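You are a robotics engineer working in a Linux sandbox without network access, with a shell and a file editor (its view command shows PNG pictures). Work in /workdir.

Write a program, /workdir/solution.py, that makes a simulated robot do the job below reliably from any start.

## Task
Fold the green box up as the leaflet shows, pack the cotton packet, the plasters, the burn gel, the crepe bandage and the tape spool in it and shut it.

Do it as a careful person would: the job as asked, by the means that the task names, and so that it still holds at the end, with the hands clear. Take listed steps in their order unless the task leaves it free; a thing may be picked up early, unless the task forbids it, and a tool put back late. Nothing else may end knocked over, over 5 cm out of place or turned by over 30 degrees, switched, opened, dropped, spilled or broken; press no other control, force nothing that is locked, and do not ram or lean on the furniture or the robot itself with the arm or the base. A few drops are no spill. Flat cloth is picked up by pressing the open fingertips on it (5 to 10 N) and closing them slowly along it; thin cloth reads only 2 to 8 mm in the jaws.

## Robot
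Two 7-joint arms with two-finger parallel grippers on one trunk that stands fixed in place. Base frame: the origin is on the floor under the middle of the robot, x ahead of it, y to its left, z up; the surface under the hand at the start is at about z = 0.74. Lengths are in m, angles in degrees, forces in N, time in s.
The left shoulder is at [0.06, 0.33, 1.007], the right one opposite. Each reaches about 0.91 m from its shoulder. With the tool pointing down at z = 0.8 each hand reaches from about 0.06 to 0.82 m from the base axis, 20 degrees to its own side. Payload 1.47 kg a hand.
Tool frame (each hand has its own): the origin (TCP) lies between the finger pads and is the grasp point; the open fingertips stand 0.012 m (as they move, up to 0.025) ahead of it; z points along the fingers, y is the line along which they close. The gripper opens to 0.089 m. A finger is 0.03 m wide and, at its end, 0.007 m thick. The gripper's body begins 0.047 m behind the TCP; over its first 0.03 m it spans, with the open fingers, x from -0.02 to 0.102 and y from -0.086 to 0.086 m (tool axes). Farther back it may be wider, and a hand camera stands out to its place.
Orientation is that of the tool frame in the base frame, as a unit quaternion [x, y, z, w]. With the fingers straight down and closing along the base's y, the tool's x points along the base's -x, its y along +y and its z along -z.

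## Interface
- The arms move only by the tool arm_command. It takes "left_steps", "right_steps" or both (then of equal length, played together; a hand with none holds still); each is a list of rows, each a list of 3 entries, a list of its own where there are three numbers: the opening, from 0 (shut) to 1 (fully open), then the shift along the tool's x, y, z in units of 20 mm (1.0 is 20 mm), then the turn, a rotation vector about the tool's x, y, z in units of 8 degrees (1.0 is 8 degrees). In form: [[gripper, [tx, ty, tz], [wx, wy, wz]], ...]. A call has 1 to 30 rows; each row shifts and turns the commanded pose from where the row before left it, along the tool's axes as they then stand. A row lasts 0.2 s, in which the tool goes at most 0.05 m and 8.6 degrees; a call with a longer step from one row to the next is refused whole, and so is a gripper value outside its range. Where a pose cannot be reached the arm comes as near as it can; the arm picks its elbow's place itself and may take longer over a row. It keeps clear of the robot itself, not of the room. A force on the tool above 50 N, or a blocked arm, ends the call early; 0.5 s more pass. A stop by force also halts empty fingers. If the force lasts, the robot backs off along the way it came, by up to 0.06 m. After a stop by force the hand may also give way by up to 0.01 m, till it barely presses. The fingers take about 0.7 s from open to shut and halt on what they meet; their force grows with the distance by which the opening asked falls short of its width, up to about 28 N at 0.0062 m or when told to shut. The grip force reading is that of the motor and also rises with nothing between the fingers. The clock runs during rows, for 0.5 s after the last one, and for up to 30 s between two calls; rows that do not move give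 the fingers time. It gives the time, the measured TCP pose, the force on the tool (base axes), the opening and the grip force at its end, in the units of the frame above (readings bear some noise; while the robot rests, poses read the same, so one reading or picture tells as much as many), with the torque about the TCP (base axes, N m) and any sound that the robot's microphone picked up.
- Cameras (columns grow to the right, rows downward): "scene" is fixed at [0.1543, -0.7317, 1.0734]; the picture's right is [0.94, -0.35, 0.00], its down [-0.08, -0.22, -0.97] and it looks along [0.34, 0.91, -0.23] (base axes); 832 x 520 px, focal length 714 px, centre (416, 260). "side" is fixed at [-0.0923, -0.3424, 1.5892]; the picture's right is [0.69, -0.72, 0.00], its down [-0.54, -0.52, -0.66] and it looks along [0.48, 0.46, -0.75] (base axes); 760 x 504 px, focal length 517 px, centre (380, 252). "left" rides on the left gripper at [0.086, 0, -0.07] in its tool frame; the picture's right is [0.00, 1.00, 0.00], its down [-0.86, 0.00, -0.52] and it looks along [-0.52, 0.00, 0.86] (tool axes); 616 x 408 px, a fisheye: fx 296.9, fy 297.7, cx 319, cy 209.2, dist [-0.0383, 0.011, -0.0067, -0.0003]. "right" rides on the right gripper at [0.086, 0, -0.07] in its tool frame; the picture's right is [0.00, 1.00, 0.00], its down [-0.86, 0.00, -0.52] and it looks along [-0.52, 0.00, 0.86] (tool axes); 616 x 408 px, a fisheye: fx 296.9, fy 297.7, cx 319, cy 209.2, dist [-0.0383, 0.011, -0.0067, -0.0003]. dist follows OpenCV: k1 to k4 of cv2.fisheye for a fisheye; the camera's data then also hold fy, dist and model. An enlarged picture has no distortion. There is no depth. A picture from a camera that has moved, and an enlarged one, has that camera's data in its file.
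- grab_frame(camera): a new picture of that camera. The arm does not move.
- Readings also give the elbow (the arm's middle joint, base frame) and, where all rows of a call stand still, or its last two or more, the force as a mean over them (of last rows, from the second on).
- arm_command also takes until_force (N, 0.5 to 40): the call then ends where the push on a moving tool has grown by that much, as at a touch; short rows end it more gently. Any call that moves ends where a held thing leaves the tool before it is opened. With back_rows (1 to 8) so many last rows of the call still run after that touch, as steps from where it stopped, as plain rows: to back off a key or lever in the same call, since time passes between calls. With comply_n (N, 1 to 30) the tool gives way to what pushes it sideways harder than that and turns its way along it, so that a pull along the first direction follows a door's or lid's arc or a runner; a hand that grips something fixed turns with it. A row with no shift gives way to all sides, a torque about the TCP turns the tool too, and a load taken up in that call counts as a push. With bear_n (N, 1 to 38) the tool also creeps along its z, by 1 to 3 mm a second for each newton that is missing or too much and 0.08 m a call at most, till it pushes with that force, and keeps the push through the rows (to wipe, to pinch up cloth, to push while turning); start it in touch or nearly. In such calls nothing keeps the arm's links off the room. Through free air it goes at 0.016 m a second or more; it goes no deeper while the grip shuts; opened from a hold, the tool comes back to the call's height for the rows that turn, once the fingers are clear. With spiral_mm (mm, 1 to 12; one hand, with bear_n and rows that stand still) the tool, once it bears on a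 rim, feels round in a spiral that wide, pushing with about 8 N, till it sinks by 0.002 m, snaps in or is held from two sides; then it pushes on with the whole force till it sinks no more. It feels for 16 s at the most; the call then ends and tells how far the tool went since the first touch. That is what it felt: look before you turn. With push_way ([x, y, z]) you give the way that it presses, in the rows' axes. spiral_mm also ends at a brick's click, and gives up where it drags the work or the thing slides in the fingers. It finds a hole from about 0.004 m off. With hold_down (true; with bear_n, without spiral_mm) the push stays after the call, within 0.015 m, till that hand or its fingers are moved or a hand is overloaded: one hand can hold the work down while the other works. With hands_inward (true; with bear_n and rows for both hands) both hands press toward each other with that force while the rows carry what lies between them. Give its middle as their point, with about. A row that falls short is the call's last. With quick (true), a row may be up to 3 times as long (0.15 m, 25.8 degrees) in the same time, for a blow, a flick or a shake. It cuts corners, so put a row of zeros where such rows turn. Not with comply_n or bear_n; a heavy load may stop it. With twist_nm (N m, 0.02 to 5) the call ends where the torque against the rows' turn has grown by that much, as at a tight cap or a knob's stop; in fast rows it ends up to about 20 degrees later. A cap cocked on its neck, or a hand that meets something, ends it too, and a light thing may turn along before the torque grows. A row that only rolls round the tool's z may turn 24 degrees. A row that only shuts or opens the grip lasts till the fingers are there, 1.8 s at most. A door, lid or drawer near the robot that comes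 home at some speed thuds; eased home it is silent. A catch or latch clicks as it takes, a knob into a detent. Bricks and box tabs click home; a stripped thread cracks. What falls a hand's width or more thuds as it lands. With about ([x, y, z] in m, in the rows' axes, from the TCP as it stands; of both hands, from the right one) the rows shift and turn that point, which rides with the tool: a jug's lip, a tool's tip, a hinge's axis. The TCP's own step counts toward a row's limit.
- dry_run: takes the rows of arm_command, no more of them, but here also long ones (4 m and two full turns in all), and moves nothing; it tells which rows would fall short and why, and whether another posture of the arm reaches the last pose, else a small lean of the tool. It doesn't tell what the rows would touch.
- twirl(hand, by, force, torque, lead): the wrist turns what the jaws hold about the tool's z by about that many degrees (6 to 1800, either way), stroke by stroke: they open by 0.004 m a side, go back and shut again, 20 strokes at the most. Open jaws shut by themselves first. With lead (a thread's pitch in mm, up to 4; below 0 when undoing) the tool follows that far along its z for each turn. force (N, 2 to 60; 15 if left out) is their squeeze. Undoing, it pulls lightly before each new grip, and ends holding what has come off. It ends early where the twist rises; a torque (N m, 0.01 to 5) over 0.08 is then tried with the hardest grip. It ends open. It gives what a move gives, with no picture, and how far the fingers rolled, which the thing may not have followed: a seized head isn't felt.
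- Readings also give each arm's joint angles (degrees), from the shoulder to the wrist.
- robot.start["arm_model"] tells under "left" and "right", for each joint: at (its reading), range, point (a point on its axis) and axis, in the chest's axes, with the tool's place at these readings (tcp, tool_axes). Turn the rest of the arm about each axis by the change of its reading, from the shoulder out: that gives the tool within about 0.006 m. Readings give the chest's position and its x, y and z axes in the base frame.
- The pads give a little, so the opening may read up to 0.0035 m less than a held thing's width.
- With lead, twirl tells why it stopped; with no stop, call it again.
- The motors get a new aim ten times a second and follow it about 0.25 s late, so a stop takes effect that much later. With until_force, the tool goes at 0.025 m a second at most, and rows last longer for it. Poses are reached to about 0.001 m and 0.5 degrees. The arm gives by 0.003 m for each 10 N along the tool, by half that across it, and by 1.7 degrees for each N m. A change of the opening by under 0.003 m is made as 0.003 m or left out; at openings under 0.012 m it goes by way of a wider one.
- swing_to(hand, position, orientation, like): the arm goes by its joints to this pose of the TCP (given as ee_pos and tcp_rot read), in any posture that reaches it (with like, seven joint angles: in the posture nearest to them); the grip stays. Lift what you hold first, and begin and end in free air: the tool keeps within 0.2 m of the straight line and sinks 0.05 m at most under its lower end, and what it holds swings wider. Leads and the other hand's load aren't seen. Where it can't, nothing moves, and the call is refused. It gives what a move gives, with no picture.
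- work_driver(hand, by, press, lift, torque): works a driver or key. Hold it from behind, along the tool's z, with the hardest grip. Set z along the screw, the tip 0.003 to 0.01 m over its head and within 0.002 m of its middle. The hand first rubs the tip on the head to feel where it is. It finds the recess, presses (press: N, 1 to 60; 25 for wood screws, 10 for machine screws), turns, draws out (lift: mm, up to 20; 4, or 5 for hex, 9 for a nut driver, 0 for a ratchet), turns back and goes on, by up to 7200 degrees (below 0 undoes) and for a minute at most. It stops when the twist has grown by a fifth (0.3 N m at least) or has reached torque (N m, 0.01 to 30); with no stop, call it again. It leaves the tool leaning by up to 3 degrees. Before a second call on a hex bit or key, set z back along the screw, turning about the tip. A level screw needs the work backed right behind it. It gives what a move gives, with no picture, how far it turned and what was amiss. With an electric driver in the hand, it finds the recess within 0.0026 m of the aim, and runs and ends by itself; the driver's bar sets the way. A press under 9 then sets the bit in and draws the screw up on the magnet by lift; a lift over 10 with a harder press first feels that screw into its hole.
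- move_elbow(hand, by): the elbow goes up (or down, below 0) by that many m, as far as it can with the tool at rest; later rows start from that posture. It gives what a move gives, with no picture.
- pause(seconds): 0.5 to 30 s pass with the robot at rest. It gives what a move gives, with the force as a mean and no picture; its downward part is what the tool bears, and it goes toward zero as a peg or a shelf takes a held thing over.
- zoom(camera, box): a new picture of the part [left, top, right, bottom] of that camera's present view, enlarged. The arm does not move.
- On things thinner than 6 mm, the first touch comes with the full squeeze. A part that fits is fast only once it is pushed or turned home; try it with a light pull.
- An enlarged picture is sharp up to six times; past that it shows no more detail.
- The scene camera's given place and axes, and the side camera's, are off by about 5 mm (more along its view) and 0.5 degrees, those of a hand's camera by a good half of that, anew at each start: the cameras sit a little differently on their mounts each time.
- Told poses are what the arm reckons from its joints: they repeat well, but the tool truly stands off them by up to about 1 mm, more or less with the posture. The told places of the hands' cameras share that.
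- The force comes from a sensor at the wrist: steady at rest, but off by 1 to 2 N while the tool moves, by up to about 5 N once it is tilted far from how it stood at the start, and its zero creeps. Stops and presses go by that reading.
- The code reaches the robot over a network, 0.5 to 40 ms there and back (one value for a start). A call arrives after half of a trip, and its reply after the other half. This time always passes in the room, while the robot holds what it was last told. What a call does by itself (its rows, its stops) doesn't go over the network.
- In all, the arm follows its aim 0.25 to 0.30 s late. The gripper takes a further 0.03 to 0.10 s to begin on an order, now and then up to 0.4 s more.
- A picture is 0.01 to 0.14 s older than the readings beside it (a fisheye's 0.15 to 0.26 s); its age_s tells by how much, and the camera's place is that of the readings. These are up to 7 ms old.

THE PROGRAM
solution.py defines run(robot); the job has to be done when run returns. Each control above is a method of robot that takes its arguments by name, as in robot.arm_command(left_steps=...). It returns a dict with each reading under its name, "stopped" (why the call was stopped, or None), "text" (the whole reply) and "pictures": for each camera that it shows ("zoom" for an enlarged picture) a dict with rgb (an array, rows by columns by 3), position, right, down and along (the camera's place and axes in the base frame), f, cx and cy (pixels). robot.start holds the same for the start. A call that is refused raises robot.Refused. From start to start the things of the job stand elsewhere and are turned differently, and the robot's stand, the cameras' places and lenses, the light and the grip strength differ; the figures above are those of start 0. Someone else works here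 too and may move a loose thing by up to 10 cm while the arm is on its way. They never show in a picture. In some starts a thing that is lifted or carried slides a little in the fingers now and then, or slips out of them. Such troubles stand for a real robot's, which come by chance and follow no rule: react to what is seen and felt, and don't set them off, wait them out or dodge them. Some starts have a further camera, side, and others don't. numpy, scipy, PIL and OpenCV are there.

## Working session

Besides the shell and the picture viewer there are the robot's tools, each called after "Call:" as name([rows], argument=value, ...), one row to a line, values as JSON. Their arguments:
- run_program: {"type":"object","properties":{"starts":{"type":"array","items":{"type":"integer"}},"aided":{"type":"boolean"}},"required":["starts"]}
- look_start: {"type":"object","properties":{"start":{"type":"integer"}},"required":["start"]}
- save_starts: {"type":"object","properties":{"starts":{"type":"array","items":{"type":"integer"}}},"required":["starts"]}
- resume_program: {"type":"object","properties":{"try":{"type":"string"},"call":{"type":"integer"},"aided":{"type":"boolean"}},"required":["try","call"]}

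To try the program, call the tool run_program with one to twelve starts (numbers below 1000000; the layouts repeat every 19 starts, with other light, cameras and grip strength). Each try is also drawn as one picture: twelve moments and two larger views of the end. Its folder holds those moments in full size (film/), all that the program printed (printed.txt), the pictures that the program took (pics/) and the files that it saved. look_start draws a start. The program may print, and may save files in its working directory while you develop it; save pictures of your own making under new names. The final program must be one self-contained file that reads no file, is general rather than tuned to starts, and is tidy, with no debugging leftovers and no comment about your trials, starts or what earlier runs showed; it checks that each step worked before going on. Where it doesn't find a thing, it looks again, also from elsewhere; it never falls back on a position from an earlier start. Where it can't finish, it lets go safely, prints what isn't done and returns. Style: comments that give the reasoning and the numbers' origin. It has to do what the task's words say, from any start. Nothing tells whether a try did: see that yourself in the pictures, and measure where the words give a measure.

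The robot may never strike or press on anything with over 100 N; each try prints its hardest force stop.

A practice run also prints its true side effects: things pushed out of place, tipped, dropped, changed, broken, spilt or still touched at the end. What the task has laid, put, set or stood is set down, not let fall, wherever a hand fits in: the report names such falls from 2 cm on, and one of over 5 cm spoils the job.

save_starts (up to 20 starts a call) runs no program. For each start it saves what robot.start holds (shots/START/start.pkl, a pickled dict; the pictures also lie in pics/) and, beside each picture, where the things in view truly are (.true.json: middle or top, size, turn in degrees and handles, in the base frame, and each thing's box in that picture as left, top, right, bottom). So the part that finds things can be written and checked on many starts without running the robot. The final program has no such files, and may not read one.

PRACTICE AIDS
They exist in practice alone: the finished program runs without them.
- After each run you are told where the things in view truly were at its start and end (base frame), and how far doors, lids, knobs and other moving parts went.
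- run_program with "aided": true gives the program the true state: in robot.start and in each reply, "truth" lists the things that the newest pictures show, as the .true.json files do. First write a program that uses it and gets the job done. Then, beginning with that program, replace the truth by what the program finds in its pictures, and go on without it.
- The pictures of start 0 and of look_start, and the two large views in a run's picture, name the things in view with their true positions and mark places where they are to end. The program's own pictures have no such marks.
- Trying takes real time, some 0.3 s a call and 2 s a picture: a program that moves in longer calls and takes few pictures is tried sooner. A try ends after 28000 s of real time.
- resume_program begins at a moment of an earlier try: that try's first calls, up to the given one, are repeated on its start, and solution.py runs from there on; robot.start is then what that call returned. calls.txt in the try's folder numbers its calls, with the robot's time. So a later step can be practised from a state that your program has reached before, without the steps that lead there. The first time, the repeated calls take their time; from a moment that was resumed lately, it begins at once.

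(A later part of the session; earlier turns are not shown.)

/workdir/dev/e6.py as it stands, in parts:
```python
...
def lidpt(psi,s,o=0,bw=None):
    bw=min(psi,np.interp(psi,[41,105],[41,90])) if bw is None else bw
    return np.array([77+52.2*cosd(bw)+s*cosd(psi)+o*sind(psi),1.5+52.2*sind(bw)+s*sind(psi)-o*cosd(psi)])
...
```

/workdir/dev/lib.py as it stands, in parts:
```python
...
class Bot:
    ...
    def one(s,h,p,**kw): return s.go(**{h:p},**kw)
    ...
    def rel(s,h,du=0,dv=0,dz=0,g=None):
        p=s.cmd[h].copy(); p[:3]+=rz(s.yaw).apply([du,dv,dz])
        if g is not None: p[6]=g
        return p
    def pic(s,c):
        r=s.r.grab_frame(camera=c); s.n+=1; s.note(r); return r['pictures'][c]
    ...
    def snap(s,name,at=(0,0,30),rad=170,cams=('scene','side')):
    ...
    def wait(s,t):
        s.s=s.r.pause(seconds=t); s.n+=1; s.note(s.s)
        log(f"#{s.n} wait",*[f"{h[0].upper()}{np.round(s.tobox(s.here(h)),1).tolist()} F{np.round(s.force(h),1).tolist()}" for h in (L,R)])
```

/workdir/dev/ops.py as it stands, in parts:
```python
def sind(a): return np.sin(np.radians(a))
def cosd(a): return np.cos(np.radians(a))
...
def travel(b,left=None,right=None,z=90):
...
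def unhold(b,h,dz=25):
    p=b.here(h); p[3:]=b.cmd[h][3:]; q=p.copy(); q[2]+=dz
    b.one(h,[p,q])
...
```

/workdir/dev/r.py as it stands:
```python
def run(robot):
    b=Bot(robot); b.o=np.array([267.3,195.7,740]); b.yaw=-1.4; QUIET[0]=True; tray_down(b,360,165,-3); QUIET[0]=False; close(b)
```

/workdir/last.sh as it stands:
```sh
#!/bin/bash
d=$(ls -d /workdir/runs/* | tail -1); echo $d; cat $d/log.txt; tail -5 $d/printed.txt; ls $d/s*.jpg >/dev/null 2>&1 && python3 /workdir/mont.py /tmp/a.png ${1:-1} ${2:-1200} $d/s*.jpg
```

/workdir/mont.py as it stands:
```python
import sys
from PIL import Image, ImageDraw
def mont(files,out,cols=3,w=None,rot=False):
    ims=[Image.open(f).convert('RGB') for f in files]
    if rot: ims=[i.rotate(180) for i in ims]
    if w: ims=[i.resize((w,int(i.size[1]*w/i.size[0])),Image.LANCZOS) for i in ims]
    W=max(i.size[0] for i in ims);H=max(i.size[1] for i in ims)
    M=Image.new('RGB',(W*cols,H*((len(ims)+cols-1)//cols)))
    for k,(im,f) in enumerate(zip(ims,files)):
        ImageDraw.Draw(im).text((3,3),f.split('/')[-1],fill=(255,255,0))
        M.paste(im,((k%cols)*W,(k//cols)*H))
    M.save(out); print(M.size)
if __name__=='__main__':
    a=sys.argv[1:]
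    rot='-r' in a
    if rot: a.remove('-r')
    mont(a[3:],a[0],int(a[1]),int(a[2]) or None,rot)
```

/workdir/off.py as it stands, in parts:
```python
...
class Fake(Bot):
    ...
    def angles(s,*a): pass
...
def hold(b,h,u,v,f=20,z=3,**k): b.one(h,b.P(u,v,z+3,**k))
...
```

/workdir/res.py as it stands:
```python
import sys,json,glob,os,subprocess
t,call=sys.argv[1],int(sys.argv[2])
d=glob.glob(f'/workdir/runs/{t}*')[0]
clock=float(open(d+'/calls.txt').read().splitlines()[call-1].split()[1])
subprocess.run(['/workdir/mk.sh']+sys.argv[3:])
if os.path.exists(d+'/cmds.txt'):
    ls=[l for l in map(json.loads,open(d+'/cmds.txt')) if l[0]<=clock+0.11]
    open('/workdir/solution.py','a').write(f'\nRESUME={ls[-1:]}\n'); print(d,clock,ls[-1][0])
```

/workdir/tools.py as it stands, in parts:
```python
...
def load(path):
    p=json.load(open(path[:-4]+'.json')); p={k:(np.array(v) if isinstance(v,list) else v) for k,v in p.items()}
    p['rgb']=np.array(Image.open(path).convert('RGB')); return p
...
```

Call:
resume_program(try="060_start0", call=190, aided=true)

```text
start 0: the program crashed; ended at 380 s after 17 calls; force stops 0; side effects: aid box lid is still touched; picture: runs/063_start0/film.png
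truly, at the start (base frame, m): green box middle [0.381, 0.213, 0.741], turned -107.0 degrees; cotton packet middle [0.455, -0.082, 0.761], turned -82.0 degrees; green box inside top [0.383, 0.213, 0.743], turned -107.0 degrees; plasters middle [0.373, -0.172, 0.759], turned -96.0 degrees; burn gel middle [0.265, -0.123, 0.76], turned -86.0 degrees; crepe bandage middle [0.455, -0.178, 0.761], turned -90.0 degrees; tape spool middle [0.358, -0.074, 0.758], turned -90.0 degrees; goods board middle [0.363, -0.124, 0.744], turned -90.0 degrees; green box back wall middle [0.48, 0.183, 0.741], turned to -0.0 degrees (shut 90.0, open 0.0); green box left side middle [0.418, 0.331, 0.741], turned to 0.0 degrees (shut 90.0, open 0.0); green box front wall middle [0.283, 0.244, 0.741], turned to -0.0 degrees (shut 90.0, open 0.0); green box right side middle [0.345, 0.095, 0.741], turned to 0.0 degrees (shut 90.0, open 0.0); green box left back ear middle [0.516, 0.3, 0.741], turned to 0.0 degrees (shut 90.0, open 0.0); green box right back ear middle [0.443, 0.065, 0.741], turned to 0.0 degrees (shut 90.0, open 0.0); green box wall top middle [0.254, 0.253, 0.741], turned to -0.0 degrees (shut 90.0, open 0.0); green box right lid wing middle [0.544, 0.045, 0.741], turned to 0.0 degrees (shut 90.0, open 0.0)
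truly, at the end (base frame, m): green box middle [0.347, 0.168, 0.741], turned -93.0 degrees; cotton packet middle [0.455, -0.082, 0.761], turned -82.0 degrees; green box inside top [0.348, 0.168, 0.743], turned -93.0 degrees; plasters middle [0.373, -0.172, 0.759], turned -96.0 degrees; burn gel middle [0.265, -0.123, 0.76], turned -86.0 degrees; crepe bandage middle [0.455, -0.178, 0.761], turned -90.0 degrees; tape spool middle [0.358, -0.074, 0.758], turned -90.0 degrees; green box lid flap middle [0.28, 0.171, 0.858], turned to 54.6 degrees (shut 90.0, open 0.0); green box wall top middle [0.273, 0.171, 0.794], turned to 91.9 degrees (shut 90.0, open 0.0); green box lid middle [0.361, 0.167, 0.831], turned to 58.9 degrees (shut 90.0, open 0.0); green box inner wall middle [0.277, 0.171, 0.768], turned to 87.3 degrees (shut 90.0, open 0.0); green box right back ear middle [0.416, 0.097, 0.768], turned to 90.0 degrees (shut 90.0, open 0.0); green box front wall middle [0.27, 0.172, 0.768], turned to 89.5 degrees (shut 90.0, open 0.0); green box left lid wing middle [0.353, 0.258, 0.815], turned to 93.6 degrees (shut 90.0, open 0.0); green box right lid wing middle [0.343, 0.077, 0.815], turned to 93.3 degrees (shut 90.0, open 0.0); green box right front ear middle [0.27, 0.105, 0.768], turned to 89.6 degrees (shut 90.0, open 0.0)
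truly, parts that move: green box back wall turns from 90 (shut) to 0 (open) degrees: -0 at the start, -0 to 41.7 on the way, 39.2 at the end; green box left side turns from 90 (shut) to 0 (open) degrees: 0 at the start, 0 to 91.4 on the way, 91.3 at the end; green box front wall turns from 90 (shut) to 0 (open) degrees: -0 at the start, -0 to 90.4 on the way, 89.5 at the end; green box right side turns from 90 (shut) to 0 (open) degrees: 0 at the start, 0 to 90.6 on the way, 90.6 at the end; green box left back ear turns from 90 (shut) to 0 (open) degrees: 0 at the start, 0 to 88.6 on the way, 88.5 at the end; green box right back ear turns from 90 (shut) to 0 (open) degrees: 0 at the start, 0 to 90 on the way, 90 at the end; green box wall top turns from 90 (shut) to 0 (open) degrees: -0 at the start, -0 to 91.9 on the way, 91.9 at the end; green box right lid wing turns from 90 (shut) to 0 (open) degrees: 0 at the start, 0 to 156.6 on the way, 93.3 at the end
Traceback (most recent call last):
  File "solution.py", line 501, in run
    b=Bot(robot); b.o=np.array([267.3,195.7,740]); b.yaw=-1.4; QUIET[0]=True; tray_down(b,360,165,-3); QUIET[0]=False; close(b)
                                                                                                                       ~~~~~^^^
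  File "solution.py", line 491, in close
    b.one(R,[P(-85,-170,110,lv=-20),P(40,-190,110,yaw=-150,lv=-10,g=89),P(120,-100,80,**k),P(120,-15,70,**k),P(105,-15,25,**k),P(96,-15,25,**k)]); b.angles()
    ~~~~~^^^^^^^^^^^^^^^^^^^^^^^^^^^^^^^^^^^^^^^^^^^^^^^^^^^^^^^^^^^^^^^^^^^^^^^^^^^^^^^^^^^^^^^^^^^^^^^^^^^^^^^^^^^^^^^^^^^^^^^^^^^^^^^^^^^^^^^^
  File "solution.py", line 110, in one
    def one(s,h,p,**kw): return s.go(**{h:p},**kw)
                                ~~~~^^^^^^^^^^^^^^
  File "solution.py", line 103, in go
    if any('out of reach' in k for k in s.s): raise Stop('reach')
                                              ^^^^^^^^^^^^^^^^^^^
<run_path>.Stop: reach
```

```bash
cd /workdir && ./last.sh 1 1200
```

```text
/workdir/runs/063_start0
   ==  box [19,1,52] 0.4 41 BW=41 FW=90 IW=87 LBE=88 LLW=94? LS=91 LF=55? RBE=89 RFE=90 RLW=93 RS=90
   ==  box [19,0,52] -1.0 41 
   ==  box [-2,1,2] 0.0 0 BW=39
frame [357.7,166,740] -2.9
   == down box [0,0,1] -0.1 0 BW=39 FW=90 IW=87 LBE=88? LLW=94 LS=91? LF=55? RBE=89 RFE=90 RLW=93 RS=91 WT=92
hold right 13 [-83.6,-81.2,55] [-0.9,-2.7,21.5]
#14  t=370.1 L[21.7,9.6,174] F[0.8,-0.4,-0.2] g80.1/0.4 err[0.3,-0.4,-1.8,0.2]  
   ==  box [0,1,2] -0.1 0 LID=7
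#15  t=372.4 L[-67.9,9.1,109.3] F[1.2,-0.1,0.4] g80.1/1.1 err[0,-0.9,-1.9,0.1]  
   ==  box [0,1,2] -0.1 0 LID=62
#16  t=373.4 R[-83.1,-81.4,76.5] F[0.6,0,-1.4] g0.0/22.0 err[0.5,-0.4,-3.6,0.2]  
#17  t=380.1 R[99,-124.3,85.4] F[0.2,0.6,-0.4] g88.5/0.2 err[-21,-52.6,8.8,8]  {'right hand out of reach,approached as far as the arm can': 'row 28 (row 28: joint 6,7 at its end (1 is at the shoulder); short by 0.008 m and 2.0 degrees)'}
JOINT 17 right [-106.6,-80.8,90.2,73,-92.6,-94.2,175.5]
                                ~~~~^^^^^^^^^^^^^^
  File "solution.py", line 103, in go
    if any('out of reach' in k for k in s.s): raise Stop('reach')
                                              ^^^^^^^^^^^^^^^^^^^
<run_path>.Stop: reach
```

```bash
cd /workdir && cat > jn.py <<'E'
import sys,json,glob,numpy as np
d=glob.glob(f'/workdir/runs/{sys.argv[1]}*')[0]; t0,t1=map(float,sys.argv[2:4]); last=[None,None]
for l in map(json.loads,open(d+'/cmds.txt')):
    if t0<=l[0]<=t1:
        for i in (0,1):
            q=np.array(l[3+i])
            if last[i] is None or np.abs(q-last[i]).max()>float(sys.argv[4]):
                last[i]=q; print(l[0],'LR'[i],*np.round(l[1+i][:6]).astype(int),'|',*q.round().astype(int))
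E
python3 jn.py 063 0 999 8; python3 - <<'E'
import pickle
for n in range(0,19,2):
    s=pickle.load(open(f'/workdir/shots/{n}/start.pkl','rb')); print(n,s['chest position'],s['chest axes'][0],s['left_ee_pos'],[round(x) for x in s['left_joint angles']],s['right_ee_pos'],[round(x) for x in s['right_joint angles']],list(s['pictures'])[3:])
print(s['arm_model']['right'])
E
```

```text
346.4 L 547 227 803 268 1 20 | 25 33 -17 95 12 74 92
346.4 R 462 154 772 58 20 -6 | -6 58 62 104 -66 39 -153
349.8 L 471 341 940 269 0 0 | 23 -11 -23 129 -5 62 91
349.8 R 335 98 851 -1 1 26 | -2 49 67 96 -22 76 -110
356.8 R 355 69 772 -3 -1 -15 | 6 29 54 126 -58 44 -77
358.9 R 355 69 820 -3 -1 -15 | 0 22 61 126 -48 46 -84
362.8 L 562 166 858 267 2 30 | 25 47 -17 65 16 100 96
362.8 R 269 88 820 -3 41 -14 | -108 -10 161 161 -26 -36 -96
364.9 R 268 87 788 -3 41 -14 | -101 -19 154 159 -26 -45 -94
370.1 L 380 175 916 267 0 6 | 39 -15 -14 138 -1 63 114
372.4 L 290 179 851 267 0 0 | 40 -31 -7 163 -5 48 124
380.1 R 474 88 817 -183 5 3 | -107 -81 90 73 -93 -94 176
0 [0.0, -0.0, 1.0071] [1.0, 0.0004, 0.0] [0.4102, 0.2142, 1.0824] [53, -24, -27, 119, -11, 83, -151] [0.5639, -0.2489, 0.9786] [-61, 35, 87, 104, -36, 77, -145] ['side']
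2 [0.0, -0.0002, 1.0071] [1.0, 0.0004, 0.0] [0.4407, 0.1401, 1.0158] [40, -10, -13, 120, -2, 70, -152] [0.4529, -0.2562, 0.9857] [92, -44, -64, 126, -39, 80, -136] ['side']
4 [0.0, 0.0001, 1.0071] [1.0, 0.0004, 0.0] [0.438, 0.1492, 0.9938] [40, -11, -13, 124, -3, 67, -152] [0.4238, -0.1858, 1.0263] [81, -28, -49, 124, -22, 77, -139] ['side']
6 [0.0001, 0.0001, 1.0069] [1.0, 0.0004, 0.0] [0.4453, 0.1263, 1.0346] [41, -8, -12, 115, -2, 74, -150] [0.4289, -0.1751, 1.0274] [82, -26, -50, 122, -20, 76, -140] ['side']
8 [0.0, -0.0001, 1.0072] [1.0, 0.0004, 0.0] [0.4236, 0.1861, 1.0105] [39, -17, -15, 127, -5, 70, -154] [0.5898, -0.2441, 0.9865] [-53, 41, 84, 96, -41, 82, -144] ['side']
10 [-0.0001, 0.0001, 1.0069] [1.0, 0.0004, 0.0] [0.44, 0.1425, 1.0641] [47, -12, -18, 113, -4, 78, -150] [0.4217, -0.1906, 1.0093] [81, -29, -50, 127, -23, 74, -138] ['side']
12 [0.0002, 0.0, 1.007] [1.0, 0.0004, 0.0] [0.4454, 0.1257, 0.9932] [40, -7, -12, 121, -2, 67, -151] [0.4043, -0.2254, 1.0561] [77, -37, -45, 124, -25, 85, -139] ['side']
14 [0.0, 0.0001, 1.0071] [1.0, 0.0004, 0.0] [0.4503, 0.1057, 1.0355] [28, -6, 2, 112, 0, 74, -150] [0.421, -0.1927, 1.0296] [81, -30, -49, 124, -22, 78, -139] ['side']
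16 [0.0, -0.0001, 1.0071] [1.0, 0.0004, 0.0] [0.4379, 0.1486, 1.0589] [40, -12, -13, 114, -3, 78, -152] [0.4303, -0.1703, 1.0401] [82, -25, -49, 120, -19, 78, -140] ['side']
18 [-0.0, 0.0, 1.0069] [1.0, 0.0004, 0.0] [0.4455, 0.1249, 1.0051] [40, -8, -12, 119, -2, 69, -151] [0.3861, -0.2549, 1.0618] [74, -43, -42, 126, -27, 88, -139] ['side']
{'at': [73.46, -42.87, -41.87, 126.29, -27.06, 88.48, -139.17], 'range': [[-175.0, 175.0], [-116.0, 118.0], [-175.0, 175.0], [-3.0, 181.0], [-175.0, 175.0], [-95.0, 178.0], [-175.0, 175.0]], 'point': [[0.06, -0.33, 0.0], [0.06, -0.33, 0.0], [0.0033, -0.5211, 0.2147], [0.045, -0.5036, 0.2413], [0.3282, -0.3048, 0.3016], [0.3282, -0.3048, 0.3016], [0.3857, -0.2551, 0.2047]], 'axis': [[0.0, 0.0, 1.0], [-0.9586, 0.2846, 0.0], [-0.1936, -0.6522, 0.7329], [-0.5746, 0.6809, 0.4541], [0.7555, 0.6546, -0.0255], [-0.6548, 0.7558, -0.0008], [0.0014, 0.0001, -1.0]], 'slides': [False, False, False, False, False, False, False], 'tcp': [0.3859, -0.2551, 0.0549], 'tool_axes': [[-1.0, -0.0014, -0.0014], [-0.0014, 1.0, 0.0001], [0.0014, 0.0001, -1.0]]}
```

```bash
cd /workdir && cat >> dev/e6.py <<'E'
def close(b,a=25,c=18):
    P=b.P; V=10
    def K(psi,l=0,g=80,back=0):
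        if psi-l<90: (u,z),h=lidpt(psi,143.6,1.5),-a
        else: (u,z),h=lidpt(psi,143.6-a,1.5),0
        return P(u+back,V,z+2,yaw=270,lu=-l,g=g,at=(0,g/2,h))
    def N(psi,f):
        d=lidpt(psi,143.6-a,1.5)-lidpt(psi,143.6+c*cosd(f)+1.5*sind(f),-c*sind(f)+1.5*cosd(f))
        p=K(psi,np.degrees(np.arctan2(d[1],d[0])),np.hypot(*d)); p[6]-=(f-56)/25; return p
    k=dict(lu=-12,lv=-42)
    travel(b,K(39,-25,60,back=12),P(-85,-82,80,**k),z=190)
    hold(b,R,-85,-82,z=56,f=20,**k)
    for qs in (np.linspace(39,100,8),np.linspace(107,150,7)):
        b.one(L,[K(q,np.interp(q,[60,110],[-25,-6]),np.interp(q,[45,70],[60,80])) for q in qs],v=80); b.angles()
    b.one(L,K(150,-6,46),v=40); b.angles()
    for w in ((150,56),(150,75),(150,92),(150,108),(158,108),(166,108)):
        b.one(L,N(*w),v=30,w=20); b.angles()
    b.snap('d',at=(0,0,60),rad=170,cams=('scene',L))
    for w in ((168,10,50),(172,0,70),(179,0,70),(184,0,70)):
        b.one(L,K(*w),v=50); b.angles()
    b.wait(10)
    b.one(L,b.rel(L,dz=60)); b.angles(); unhold(b,R); b.wait(3); b.pic('side'); b.angles(); b.wait(20)
    b.snap('e',at=(0,0,60),rad=170,cams=('scene',L))
E
sed -i 's/tray_down(b,360,165,-3)/tray_down(b,385,170,-3)/' dev/r.py
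python3 res.py 060 190 ops.py e5.py e6.py r.py; python3 off.py 267 196 -1
```

```text
/workdir/runs/060_start0 346.4 346.4
close:516 cl 32 L 209 243 R 302
close:519 cl 33 L 217 270 R 302
```

Call:
resume_program(try="060_start0", call=190, aided=true)

```text
start 0: the program ran to its end; ended at 423 s after 37 calls; force stops 0; side effects: aid box lid is still touched; picture: runs/064_start0/film.png
truly, at the start (base frame, m): green box middle [0.381, 0.213, 0.741], turned -107.0 degrees; cotton packet middle [0.455, -0.082, 0.761], turned -82.0 degrees; green box inside top [0.383, 0.213, 0.743], turned -107.0 degrees; plasters middle [0.373, -0.172, 0.759], turned -96.0 degrees; burn gel middle [0.265, -0.123, 0.76], turned -86.0 degrees; crepe bandage middle [0.455, -0.178, 0.761], turned -90.0 degrees; tape spool middle [0.358, -0.074, 0.758], turned -90.0 degrees; goods board middle [0.363, -0.124, 0.744], turned -90.0 degrees; green box back wall middle [0.48, 0.183, 0.741], turned to -0.0 degrees (shut 90.0, open 0.0); green box left side middle [0.418, 0.331, 0.741], turned to 0.0 degrees (shut 90.0, open 0.0); green box front wall middle [0.283, 0.244, 0.741], turned to -0.0 degrees (shut 90.0, open 0.0); green box right side middle [0.345, 0.095, 0.741], turned to 0.0 degrees (shut 90.0, open 0.0); green box left back ear middle [0.516, 0.3, 0.741], turned to 0.0 degrees (shut 90.0, open 0.0); green box right back ear middle [0.443, 0.065, 0.741], turned to 0.0 degrees (shut 90.0, open 0.0); green box wall top middle [0.254, 0.253, 0.741], turned to -0.0 degrees (shut 90.0, open 0.0); green box right lid wing middle [0.544, 0.045, 0.741], turned to 0.0 degrees (shut 90.0, open 0.0)
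truly, at the end (base frame, m): green box middle [0.36, 0.187, 0.741], turned -80.0 degrees; cotton packet middle [0.455, -0.082, 0.761], turned -82.0 degrees; plasters middle [0.373, -0.172, 0.759], turned -96.0 degrees; burn gel middle [0.265, -0.123, 0.76], turned -86.0 degrees; crepe bandage middle [0.455, -0.178, 0.761], turned -90.0 degrees; tape spool middle [0.358, -0.074, 0.758], turned -90.0 degrees; green box lid flap middle [0.296, 0.176, 0.85], turned to 55.2 degrees (shut 90.0, open 0.0); green box right front ear middle [0.3, 0.108, 0.768], turned to 89.6 degrees (shut 90.0, open 0.0); green box wall top middle [0.288, 0.174, 0.794], turned to 93.2 degrees (shut 90.0, open 0.0); green box lid middle [0.378, 0.191, 0.827], turned to 67.5 degrees (shut 90.0, open 0.0); green box right lid wing middle [0.382, 0.099, 0.811], turned to 92.0 degrees (shut 90.0, open 0.0); green box inner wall middle [0.292, 0.175, 0.768], turned to 86.0 degrees (shut 90.0, open 0.0); green box front wall middle [0.285, 0.173, 0.768], turned to 89.5 degrees (shut 90.0, open 0.0); green box right side middle [0.378, 0.093, 0.768], turned to 90.5 degrees (shut 90.0, open 0.0); green box left lid wing middle [0.349, 0.278, 0.811], turned to 92.5 degrees (shut 90.0, open 0.0); green box left front ear middle [0.276, 0.239, 0.767], turned to 89.6 degrees (shut 90.0, open 0.0)
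truly, parts that move: green box back wall turns from 90 (shut) to 0 (open) degrees: -0 at the start, -0 to 41.5 on the way, 39.1 at the end; green box left side turns from 90 (shut) to 0 (open) degrees: 0 at the start, 0 to 91.3 on the way, 91.3 at the end; green box front wall turns from 90 (shut) to 0 (open) degrees: -0 at the start, -0 to 90.5 on the way, 89.5 at the end; green box right side turns from 90 (shut) to 0 (open) degrees: 0 at the start, 0 to 90.6 on the way, 90.5 at the end; green box left back ear turns from 90 (shut) to 0 (open) degrees: 0 at the start, 0 to 88.5 on the way, 88.5 at the end; green box right back ear turns from 90 (shut) to 0 (open) degrees: 0 at the start, 0 to 89 on the way, 89 at the end; green box wall top turns from 90 (shut) to 0 (open) degrees: -0 at the start, -0 to 95 on the way, 93.2 at the end; green box right lid wing turns from 90 (shut) to 0 (open) degrees: 0 at the start, 0 to 93.4 on the way, 92 at the end
```

```bash
cd /workdir && ./last.sh 1 1200
```

```text
/workdir/runs/064_start0
   ==  box [19,1,52] 0.4 41 BW=41 FW=90 IW=87 LBE=88 LLW=94? LS=91? LF=55? RBE=89 RFE=90 RLW=93 RS=90 WT=92
   ==  box [19,1,52] -1.0 41 
   ==  box [-2,1,2] 0.0 0 BW=39
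frame [382.7,171,740] -2.9
   == down box [0,0,1] -0.1 0 BW=39 FW=90 IW=87 LBE=88? LLW=94 LS=91? LF=55? RBE=89 RFE=90 RLW=93 RS=91 WT=92
hold right 12 [-83.2,-80.8,55.2] [-0.8,0.8,17.6]
#13  t=368.8 L[23,9.6,177.1] F[1,-0.3,-0.4] g80.1/0.2 err[1,-0.4,-2.4,0.3]  
   ==  box [1,1,2] -0.1 0 LID=7
#14  t=371.0 L[-63.6,10.1,119] F[1.2,-0.2,0.2] g80.1/0.6 err[1.1,0.1,-1.5,0.2]  
   ==  box [0,1,2] -0.1 0 LID=59
#15  t=372.1 L[-46.9,9.9,117.2] F[0.3,-0.4,0.7] g45.9/0.1 err[1,-0.1,-1.5,0.2]  
   ==  box [0,1,2] -0.1 0 
#16  t=372.9 L[-44,10.3,116.9] F[0.1,0.1,0.5] g39.9/0.4 err[0.6,0.3,-1.7,0.4]  
   ==  box [0,1,2] -0.1 0 
#17  t=374.6 L[-42.2,10.2,114.2] F[-0.8,-1.2,1.1] g35.1/0.3 err[0.9,0.2,-1.8,0.5]  
   ==  box [0,1,2] -0.1 0 LID=64 LF=62
#18  t=375.8 L[-40.5,10.1,111.6] F[-2.2,1.2,1.4] g30.9/0.6 err[0.5,0.1,-2.7,0.3]  
   ==  box [1,1,2] -0.1 0 LID=68 LF=73
#19  t=376.7 L[-38.4,9.9,111.3] F[-3.4,0.9,2.7] g25.5/2.4 err[0.4,-0.1,-2,0.3]  
   ==  box [1,1,1] -0.1 0 LF=89
#20  t=378.1 L[-46,10,94.1] F[-2.6,-0.6,1.5] g25.2/1.7 err[-0.4,0,-2.5,0.4]  
   ==  box [1,1,1] -0.1 0 LLW=93 LID=74 RLW=92
#21  t=379.6 L[-47.6,8.8,84.4] F[-4.8,4.7,18] g27.6/5.6 err[2.5,-1.2,5.3,0.5]  
JOINT 21 left [19.9,-36.5,14.2,180,-28.6,11.7,147.2]
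   ==  box [2,0,1] -1.1 0 IW=85 LID=77 LF=91 WT=95
   == d box [2,0,1] -1.1 0 BW=39? FW=90 IW=85 LBE=88? LLW=92 LS=91? LID=77 LF=91 RBE=89? RFE=90 RLW=92 RS=91 WT=95
#25  t=380.9 L[-56.2,8.7,84.2] F[3.5,2.3,14.2] g51.9/5.0 err[7.1,-1.3,6.7,1.4]  
   ==  box [2,0,1] -1.1 0 
#26  t=381.9 L[-64.6,9.3,81.8] F[9.6,6.8,14.6] g74.4/8.9 err[10.6,-0.7,8.1,1.7] R[-85.2,-81.5,55.1] F[-4.5,-1.2,19.9] g0.0/21.6  
   ==  box [-2,3,4] 1.9 2 LID=72 LF=96
#27  t=382.9 L[-72,10.3,59.9] F[5.1,1,4.1] g74.4/3.6 err[4.6,0.3,0.6,0.2]  
   ==  box [-24,15,2] 12.9 0 
#28  t=384.4 L[-73.9,10.2,54.1] F[-3.4,2.9,20.5] g75.6/9.9 err[2.5,0.2,5.2,0.9]  
   ==  box [-24,15,1] 12.9 0 FW=90 IW=86 LF=97 WT=94
#29 wait L[-73.8,10.2,54.2] F[-2.5,3.2,19.5] R[-84.5,-81.7,55.4] F[-2.7,-1.4,19.9]
#30  t=396.4 L[-75.4,10.4,106.4] F[-0.1,-0.1,0.6] g69.3/0.6 R[-84.6,-81.9,56.6] F[-0.2,-0.8,2] g0.0/21.9 stopped in row 2 (left hand): the held thing left the tool 
#31  t=398.0 L[-77.1,9.7,110.2] F[0.7,0.1,0] g68.7/1.1 err[-0.7,-0.3,1.3,0.2] R[-84.1,-81.8,55.3] F[-0.4,0,17.7] g0.0/21.6 err[2,4,9.3,1.4]  
   ==  box [-23,15,2] 12.9 0 FW=90 LID=68 LF=55 WT=93
#32  t=398.9 R[-85,-82.1,78.3] F[0.6,0,-1.2] g0.0/22.4 err[-0.9,-0.3,-2,0.3]  
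#33 wait L[-77,9.8,110] F[0.3,-0.1,0.1] R[-84.5,-81.9,78.6] F[0.5,0.2,-1.3]
   ==  box [-24,15,1] 12.9 0 
#35 wait L[-77,9.8,110] F[0.5,-0.1,0.2] R[-84.5,-81.9,78.6] F[0.8,0,-1.5]
   == e box [-24,15,1] 12.9 0 BW=39? FW=90 IW=86 LBE=88? LLW=92 LS=91? LID=68 LF=55 RBE=89? RFE=90 RLW=92 RS=90 WT=93
(1200, 772)
```

```bash
cd /workdir && ls && ls dev && cat dev/lib.py
```

```text
__pycache__
dev
jn.py
last.sh
mk.sh
mont.py
off.py
pics
res.py
runs
shots
solution.py
start0
tools.py
e1.py
e2.py
e3.py
e4.py
e5.py
e6.py
lib.py
model.py
ops.py
r.py
import re, numpy as np, json, cv2, time
from scipy.spatial.transform import Rotation as Rot
L,R='left','right'
DOWN=Rot.from_quat([0,1,0,0])
LOG=open('log.txt','w')
QUIET=[False]; RESUME=None
def log(*a):
    if QUIET[0] and str(a[0]).startswith('#') and 'stop' not in str(a) and 'reach' not in str(a): return
    print(' '.join(map(str,a)).replace(', ',',').replace('-0.0,','0,').replace('.0,',',').replace('.0]',']'),file=LOG,flush=True)
def rz(a): return Rot.from_euler('z',a,degrees=True)
def ori(yaw,tx,ty): return Rot.from_rotvec([tx,ty,0],degrees=True)*rz(yaw)*DOWN
def tipz(g):
    # finger tip ahead of the TCP (mm) at opening g (mm)
    return np.sqrt(55**2-(g/2-9)**2)-29.75
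def hand_boxes(g):
    # (lo,hi) in the tool frame from the tips' middle
    d=tipz(g)+47; k=60+26*g/89
    return np.array([[[-15,g/2,-39],[15,g/2+13,0]],[[-15,-g/2-13,-39],[15,-g/2,0]],[[-15,-g/2-35,-60],[15,g/2+35,-30]],[[-17,-k,-105],[17,k,-55]],
        [[-38,-52,-d-110],[38,52,-d]],[[30,-22,-d-60],[102,22,-d-5]],[[-60,-25,-d-85],[0,25,-d-30]],[[-42,-42,-d-230],[42,42,-d-110]]])
GRID=np.array([p for p in np.ndindex(7,7,7) if 0 in p or 6 in p])/6
def clearance(p,q):
    best=1e9
    for a,c in ((p,q),(q,p)):
        A=hand_boxes(a[6]); X=(A[:,:1]+GRID*(A[:,1:]-A[:,:1])).reshape(-1,3)
        X=ori(*c[3:6]).inv().apply(ori(*a[3:6]).apply(X)+a[:3]-c[:3]); C=hand_boxes(c[6])
        d=np.maximum(C[:,:1]-X,X-C[:,1:]); d=np.linalg.norm(np.maximum(d,0),axis=2)+np.minimum(d.max(2),0)
        best=min(best,d.min())
    return best
class Stop(Exception): pass
class Bot:
    """poses: [x,y,z (mm, middle between the finger tips), yaw, tx, ty (deg), opening (mm)] in base frame"""
    def __init__(s,robot):
        s.r=robot; s.s=robot.start; s.T={}; s.cmd={}; s.n=0; s.la={}; s.lf={L:0,R:0}
        s.note(s.s)
        for h in (L,R): s.cmd[h]=s.measured(h,None)
        s.o=np.array([0,0,740.]); s.yaw=0
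        s.cf=open('cmds.txt','w')
        if RESUME:
            for l in RESUME: print(json.dumps(l),file=s.cf,flush=True)
            s.cmd={L:np.array(RESUME[-1][1]),R:np.array(RESUME[-1][2])}
    def note(s,r):
        s.seen=[t['name'] for t in r.get('truth',[])]
        for t in r.get('truth',[]): s.T[t['name']]=t
    def measured(s,h,near):
        Rm=Rot.from_quat(s.s[h+'_tcp_rot']); z=Rm.apply([0,0,1])
        ax=np.cross([0,0,-1],z); n=np.linalg.norm(ax); t=ax/(n+1e-12)*np.degrees(np.arctan2(n,-z[2]))
        yaw=(Rot.from_rotvec(t,degrees=True).inv()*Rm*DOWN.inv()).as_rotvec(degrees=True)[2]
        if near is None: near=s.s[h+'_joint angles'][6]+150 if h==L else -115-s.s[h+'_joint angles'][6]
        yaw=near+(yaw-near+180)%360-180
        g=np.clip(s.s[h+'_grip_width']*1000,0,89)
        if h in s.cmd: g=s.cmd[h][6]
        elif g<4: g=0
        return np.r_[np.array(s.s[h+'_ee_pos'])*1000+z*tipz(g),yaw,t[:2],g]
    def here(s,h): return s.measured(h,s.cmd[h][3])
    def tcp(s,p):
        Rm=ori(*p[3:6]); return p[:3]-Rm.apply([0,0,tipz(p[6])]),Rm
    def P(s,u,v,z,yaw=0,lu=0,lv=0,g=0,at=(0,0,0)):
        """box frame pose; hand leans (its top) toward +u by lu and +v by lv; 'at' = tool point (from tip middle) put there"""
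        B=rz(s.yaw); t=B.apply([-lv,lu,0]); Rm=ori(yaw+s.yaw,t[0],t[1])
        return np.r_[s.o+B.apply([u,v,z])-Rm.apply(at),yaw+s.yaw,t[:2],g]
    def tobox(s,p): return rz(-s.yaw).apply(np.array(p[:3])-s.o)
    def rows(s,h,ps):
        out=[];p0,R0=s.tcp(s.cmd[h])
        for p in ps:
            p1,R1=s.tcp(p)
            out.append([float(np.clip(p[6]/89,0,1)),(R0.inv().apply(p1-p0)/20).tolist(),((R0.inv()*R1).as_rotvec(degrees=True)/8).tolist()])
            p0,R0=p1,R1
        return out
    def go(s,left=None,right=None,v=200,w=40,tag='',carry=False,**kw):
        before={h:s.cmd[h].copy() for h in (L,R)}
        way={h:np.atleast_2d(np.array(p,float)) for h,p in ((L,left),(R,right)) if p is not None}
        m=max(len(p) for p in way.values())
        way={h:np.vstack([s.cmd[h],p]+[p[-1]]*(m-len(p))) for h,p in way.items()}
        fine={h:[] for h in way}
        for i in range(m):
            n=1
            for h,p in way.items():
                d=p[i+1]-p[i]
                n=max(n,np.linalg.norm(d[:3])/(v*0.2),np.linalg.norm(d[3:6])*1.05/(w*0.2))
            n=int(np.ceil(n-1e-6))
            for h,p in way.items(): fine[h]+=[p[i]+(p[i+1]-p[i])*(k+1)/n for k in range(n)]
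        N=len(next(iter(fine.values())))
        cl=min(clearance(*[fine[h][i] if h in fine else s.cmd[h] for h in (L,R)]) for i in range(N))
        if cl<15: log('CLEARANCE',tag,round(cl))
        if cl<0: raise Stop('hands would meet')
        for i in range(0,N,30):
            s.s=s.r.arm_command(**{h+'_steps':s.rows(h,f[i:i+30]) for h,f in fine.items()},**kw); s.n+=1
            s.note(s.s)
            for h,f in fine.items(): s.cmd[h]=f[i:i+30][-1].copy()
            err={h:np.round(np.r_[rz(-s.yaw).apply((s.here(h)-s.cmd[h])[:3]),np.abs((s.here(h)-s.cmd[h])[3:6]).max()],1).tolist() for h in fine}
            extra={k:x for k,x in s.s.items() if not k.startswith(('left_','right_','chest','left joints','right joints','stopped')) and k not in('text','clock','truth','pictures','stopped','stops so far')}
            log(f"#{s.n} {tag} t={s.s['clock']}",*[f"{h[0].upper()}{np.round(s.tobox(s.here(h)),1).tolist()} F{np.round(s.force(h),1).tolist()} g{s.s[h+'_grip_width']*1000:.1f}/{s.s[h+'_grasp_force']}"+(f" err{err[h]}" if h in err and np.abs(err[h]).max()>1.2 and not s.s['stopped'] else '') for h in (L,R) if h in err or np.abs(s.force(h)-s.lf[h]).max()>3],(s.s['stopped'] or '').replace('the force on the tool changed by as much as was asked','touch').split('; the commanded')[0],extra or '')
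            for l in s.s['text'].splitlines():
                if re.search('click|sound|thud|hear',l): log('   SOUND',s.n,l[:150])
            s.lf={h:s.force(h) for h in (L,R)}
            for h in fine:
                q=np.array(s.s[h+'_joint angles']); m=np.minimum(q-[-175,-116,-175,-3,-175,-95,-175],np.array([175,118,175,181,175,178,175])-q)
                if (m<[8,8,8,1.5,8,8,8]).any(): log('JOINT',s.n,h,q.tolist())
            if s.s['stopped'] or 'bear_n' in kw or 'comply_n' in kw:
                for h in fine: s.cmd[h]=s.here(h)
            if s.s['stopped']: s.cmd={h:s.here(h) for h in (L,R)}
            print(json.dumps([s.s['clock'],s.cmd[L].round(2).tolist(),s.cmd[R].round(2).tolist(),s.s['left_joint angles'],s.s['right_joint angles']]),file=s.cf,flush=True)
            if any('out of reach' in k for k in s.s): raise Stop('reach')
            if s.s['stopped'] and 'until_force' not in kw and 'left the tool' not in s.s['stopped']: raise Stop(s.s['stopped'])
            if s.s['stopped'] and 'left the tool' in s.s['stopped'] and not carry:
                k=i+int(re.search(r'row (\d+)',s.s['stopped']).group(1))-1
                return s.go(**{h:fine[h][k:] if h in fine else before[h] for h in (L,R)},v=max(v,50),w=w,tag=tag)
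            if s.s['stopped']: return False
        return True
    def one(s,h,p,**kw): return s.go(**{h:p},**kw)
    def force(s,h): return rz(-s.yaw).apply(s.s[h+'_force'])
    def rel(s,h,du=0,dv=0,dz=0,g=None):
        p=s.cmd[h].copy(); p[:3]+=rz(s.yaw).apply([du,dv,dz])
        if g is not None: p[6]=g
        return p
    def pic(s,c):
        r=s.r.grab_frame(camera=c); s.n+=1; s.note(r); return r['pictures'][c]
    def zoom(s,c,box):
        r=s.r.zoom(camera=c,box=[int(b) for b in box]); s.n+=1; s.note(r); return r['pictures']['zoom']
    def snap(s,name,at=(0,0,30),rad=170,cams=('scene','side')):
        ims=[]
        if not hasattr(s,'fix'): s.fix={}; s.k=0
        for c in cams:
            if c in (L,R): ims.append(s.pic(c)['rgb'][::-1,::-1]); continue
            if c not in s.fix: s.fix[c]=s.r.start['pictures'].get(c) or s.pic(c)
            p=s.fix[c]; d=(s.o+rz(s.yaw).apply(at))/1000-p['position']; z=d@p['along']
            x,y=p['cx']+p['f']*(d@p['right'])/z,p['cy']+p['f']*(d@p['down'])/z; q=p['f']*rad/1000/z
            H,W=p['rgb'].shape[:2]
            ims.append(s.zoom(c,[max(x-q,0),max(y-q*.7,0),min(x+q,W),min(y+q*.7,H)])['rgb'])
        im=np.hstack([cv2.resize(i,(int(i.shape[1]*400/i.shape[0]),400),interpolation=cv2.INTER_AREA) for i in ims])
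        s.k+=1
        cv2.imwrite(f's{s.k:02d}_{name}.jpg',((im[...,::-1]/255.)**0.65*255).astype(np.uint8))
        s.angles(name)
    def angles(s,tag=''):
        ab=lambda n:''.join(w[0] for w in n.split()[2:]).upper() if n!='green box lid' else 'LID'
        b=s.T.get('green box')
        if b: log('   ==',tag,'box',np.round(s.tobox(np.array(b['centre'])*1000)).tolist(),round(b['yaw']+90-s.yaw,1),b['tilt'],' '.join(f"{ab(n)}={t['now']:.0f}"+('' if n in s.seen else '?') for n,t in sorted(s.T.items()) if 'now' in t and (abs(t['now']-s.la.get(n,0))>0.6 or tag and abs(t['now'])>1.5)))
        s.la={n:t['now'] for n,t in s.T.items() if 'now' in t}
    def true_frame(s):
        b=s.T['green box']; s.o=np.array([b['centre'][0]*1000,b['centre'][1]*1000,740.]); s.yaw=b['yaw']+90
    def wait(s,t):
        s.s=s.r.pause(seconds=t); s.n+=1; s.note(s.s)
        log(f"#{s.n} wait",*[f"{h[0].upper()}{np.round(s.tobox(s.here(h)),1).tolist()} F{np.round(s.force(h),1).tolist()}" for h in (L,R)])
```

```bash
cd /workdir && cat dev/ops.py
```

```text
def sind(a): return np.sin(np.radians(a))
def cosd(a): return np.cos(np.radians(a))
def refit(b,cam='side'):
    if cam: b.pic(cam)
    piv={'back wall':(77,0),'front wall':(-77,0),'left side':(0,96.3),'right side':(0,-96.3)}
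    A=[(0,0)];B=[b.T['green box']['centre'][:2]]
    for n,p in piv.items():
        if 'green box '+n in b.seen: A.append(p);B.append(b.T['green box '+n]['pivot'][:2])
    b.true_frame()
    if len(A)>2:
        A=np.array(A)@[1,1j];B=np.array(B)@[1000,1000j]
        r=np.sum((B-B.mean())*np.conj(A-A.mean())); r/=abs(r); o=B.mean()-r*A.mean()
        b.o=np.array([o.real,o.imag,740.]); b.yaw=np.degrees(np.angle(r))
    log('frame',np.round(b.o,1).tolist(),round(b.yaw,1))
def travel(b,left=None,right=None,z=90):
    goal={h:p for h,p in ((L,left),(R,right)) if p is not None}
    def up(p): q=p.copy(); q[2]=max(q[2],740+z); return q
    A={h:up(b.cmd[h]) if h in goal else b.cmd[h] for h in (L,R)}; B={h:up(goal[h]) if h in goal else b.cmd[h] for h in (L,R)}
    def aside(p,h,d): q=p.copy(); q[1]+=(d if h==L else -d)*(h in goal); return q
    for d in (0,40,80,120,160,200):
        way=[A]+([{h:aside(X[h],h,d*(0.5 if h==L else 1)) for h in X} for X in (A,B)] if d else [])+[B]
        cl=min(clearance(*[X[h]+(Y[h]-X[h])*t for h in (L,R)]) for X,Y in zip(way,way[1:]) for t in np.linspace(0,1,12))
        if cl>min(20,clearance(A[L],A[R])-2,clearance(B[L],B[R])-2): break
    q=QUIET[0]; QUIET[0]=True
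    b.go(**{h:[X[h] for X in way]+[goal[h]] for h in goal}); QUIET[0]=q
def hold(b,h,u,v,f=20,z=3,**k):
    low=15*abs(ori(*b.P(0,0,0,**k)[3:6]).apply([1,0,0])[2])*0.8
    q=QUIET[0]; QUIET[0]=True
    b.one(h,b.P(u,v,z+low-f*0.3,**k),v=40)
    for i in range(3):
        F=b.force(h)-[0,0,f]
        if np.abs(F).max()<2.5: break
        b.one(h,b.rel(h,*np.clip(F*0.55,-6,6)))
    QUIET[0]=q; log('hold',h,b.n,np.round(b.tobox(b.here(h)),1).tolist(),np.round(b.force(h),1).tolist())
def unhold(b,h,dz=25):
    p=b.here(h); p[3:]=b.cmd[h][3:]; q=p.copy(); q[2]+=dz
    b.one(h,[p,q])
def flap_pose(b,hinge,az,yaw):
    n=np.array([cosd(az),sind(az)]); t=np.array([-n[1],n[0]])
    sg=np.sign(ori(yaw,0,0).apply([0,1,0])[:2]@n)
    def Q(s,z,lean=3,g=89,side=0):
        p=np.array(hinge)+n*s; l=lean*n+side*t
        return b.P(p[0],p[1],z,yaw=yaw,lu=l[0],lv=l[1],at=(0,sg*g/2,0),g=g)
    return Q,n

def lift(b,h,Q,n,ln,top=40,push=10.5):
    for attempt in range(4):
        r=ln-6
        b.one(h,[Q(ln+8,12),Q(ln+8,-1.5),Q(r,-1.5),Q(r,3)],v=40,tag='edge')
        ok=True; a=0
        for a1 in np.r_[np.degrees(3/ln),np.linspace(0,top,5)[1:]]:
            F=b.force(h); f=F[:2]@n*cosd(a)+F[2]*sind(a)
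            if f<2 and a>5: ok=False; break
            r=max(ln-24,r-np.clip((push-f)*0.6,-2,5)); a=a1
            sag=np.clip(b.cmd[h][2]-b.here(h)[2],0,5)
            b.one(h,Q(r*cosd(a),r*sind(a)+sag),v=40,tag=f'lift {a:.0f} r{r:.1f}')
        log('lift',attempt,ok,round(a),round(r),np.round(b.force(h),1).tolist()); b.angles()
        if ok and b.force(h)[:2]@n>2: return r
        b.one(h,[Q((ln+8)*cosd(a),(ln+8)*sind(a)),Q(ln+8,ln*sind(a)*.6),Q(ln+8,8)],v=100); b.angles()
    raise Exception('slip')
def ear(b,h,su,sv,yaw,end=168,dwell=3):
    def E(a,z=10):
        e=np.array([su*cosd(a),-sv*sind(a)]); n=np.array([su*sind(a),sv*cosd(a)])
        p=np.array([73.3*su,97.5*sv])+46*e+16.5*n; l=8*n
        return b.P(p[0],p[1],z,yaw=yaw,lu=l[0],lv=l[1])
    return E
def arc(Q,r,a,lean,g,o=None):
    o=np.interp(a+lean,[90,180],[1.5,1.5]) if o is None else o
    return Q(r*cosd(a)+o*sind(a),1.5+r*sind(a)-o*cosd(a),lean,g=g)
def lower(b,h,Q,ln,r,top):
    b.one(h,[Q(q*cosd(a),q*sind(a)) for a,q in ((top*.75,r+6),(top*.5,ln-2),(top*.3,ln+3))]+[Q(ln+7,8)],v=40); b.angles()
def over(b,h,Q,ln,end,r=42,lean=30):
    path=[Q(ln+5,5,25)]
    for a in list(np.arange(10,end,15))+[end]:
        path.append(Q(r*cosd(a),1.5+r*sind(a),np.interp(a,[0,30],[25,lean]),g=np.interp(a,[50,110],[89,30])))
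    b.one(h,path,v=60,tag='over'); b.angles()
```

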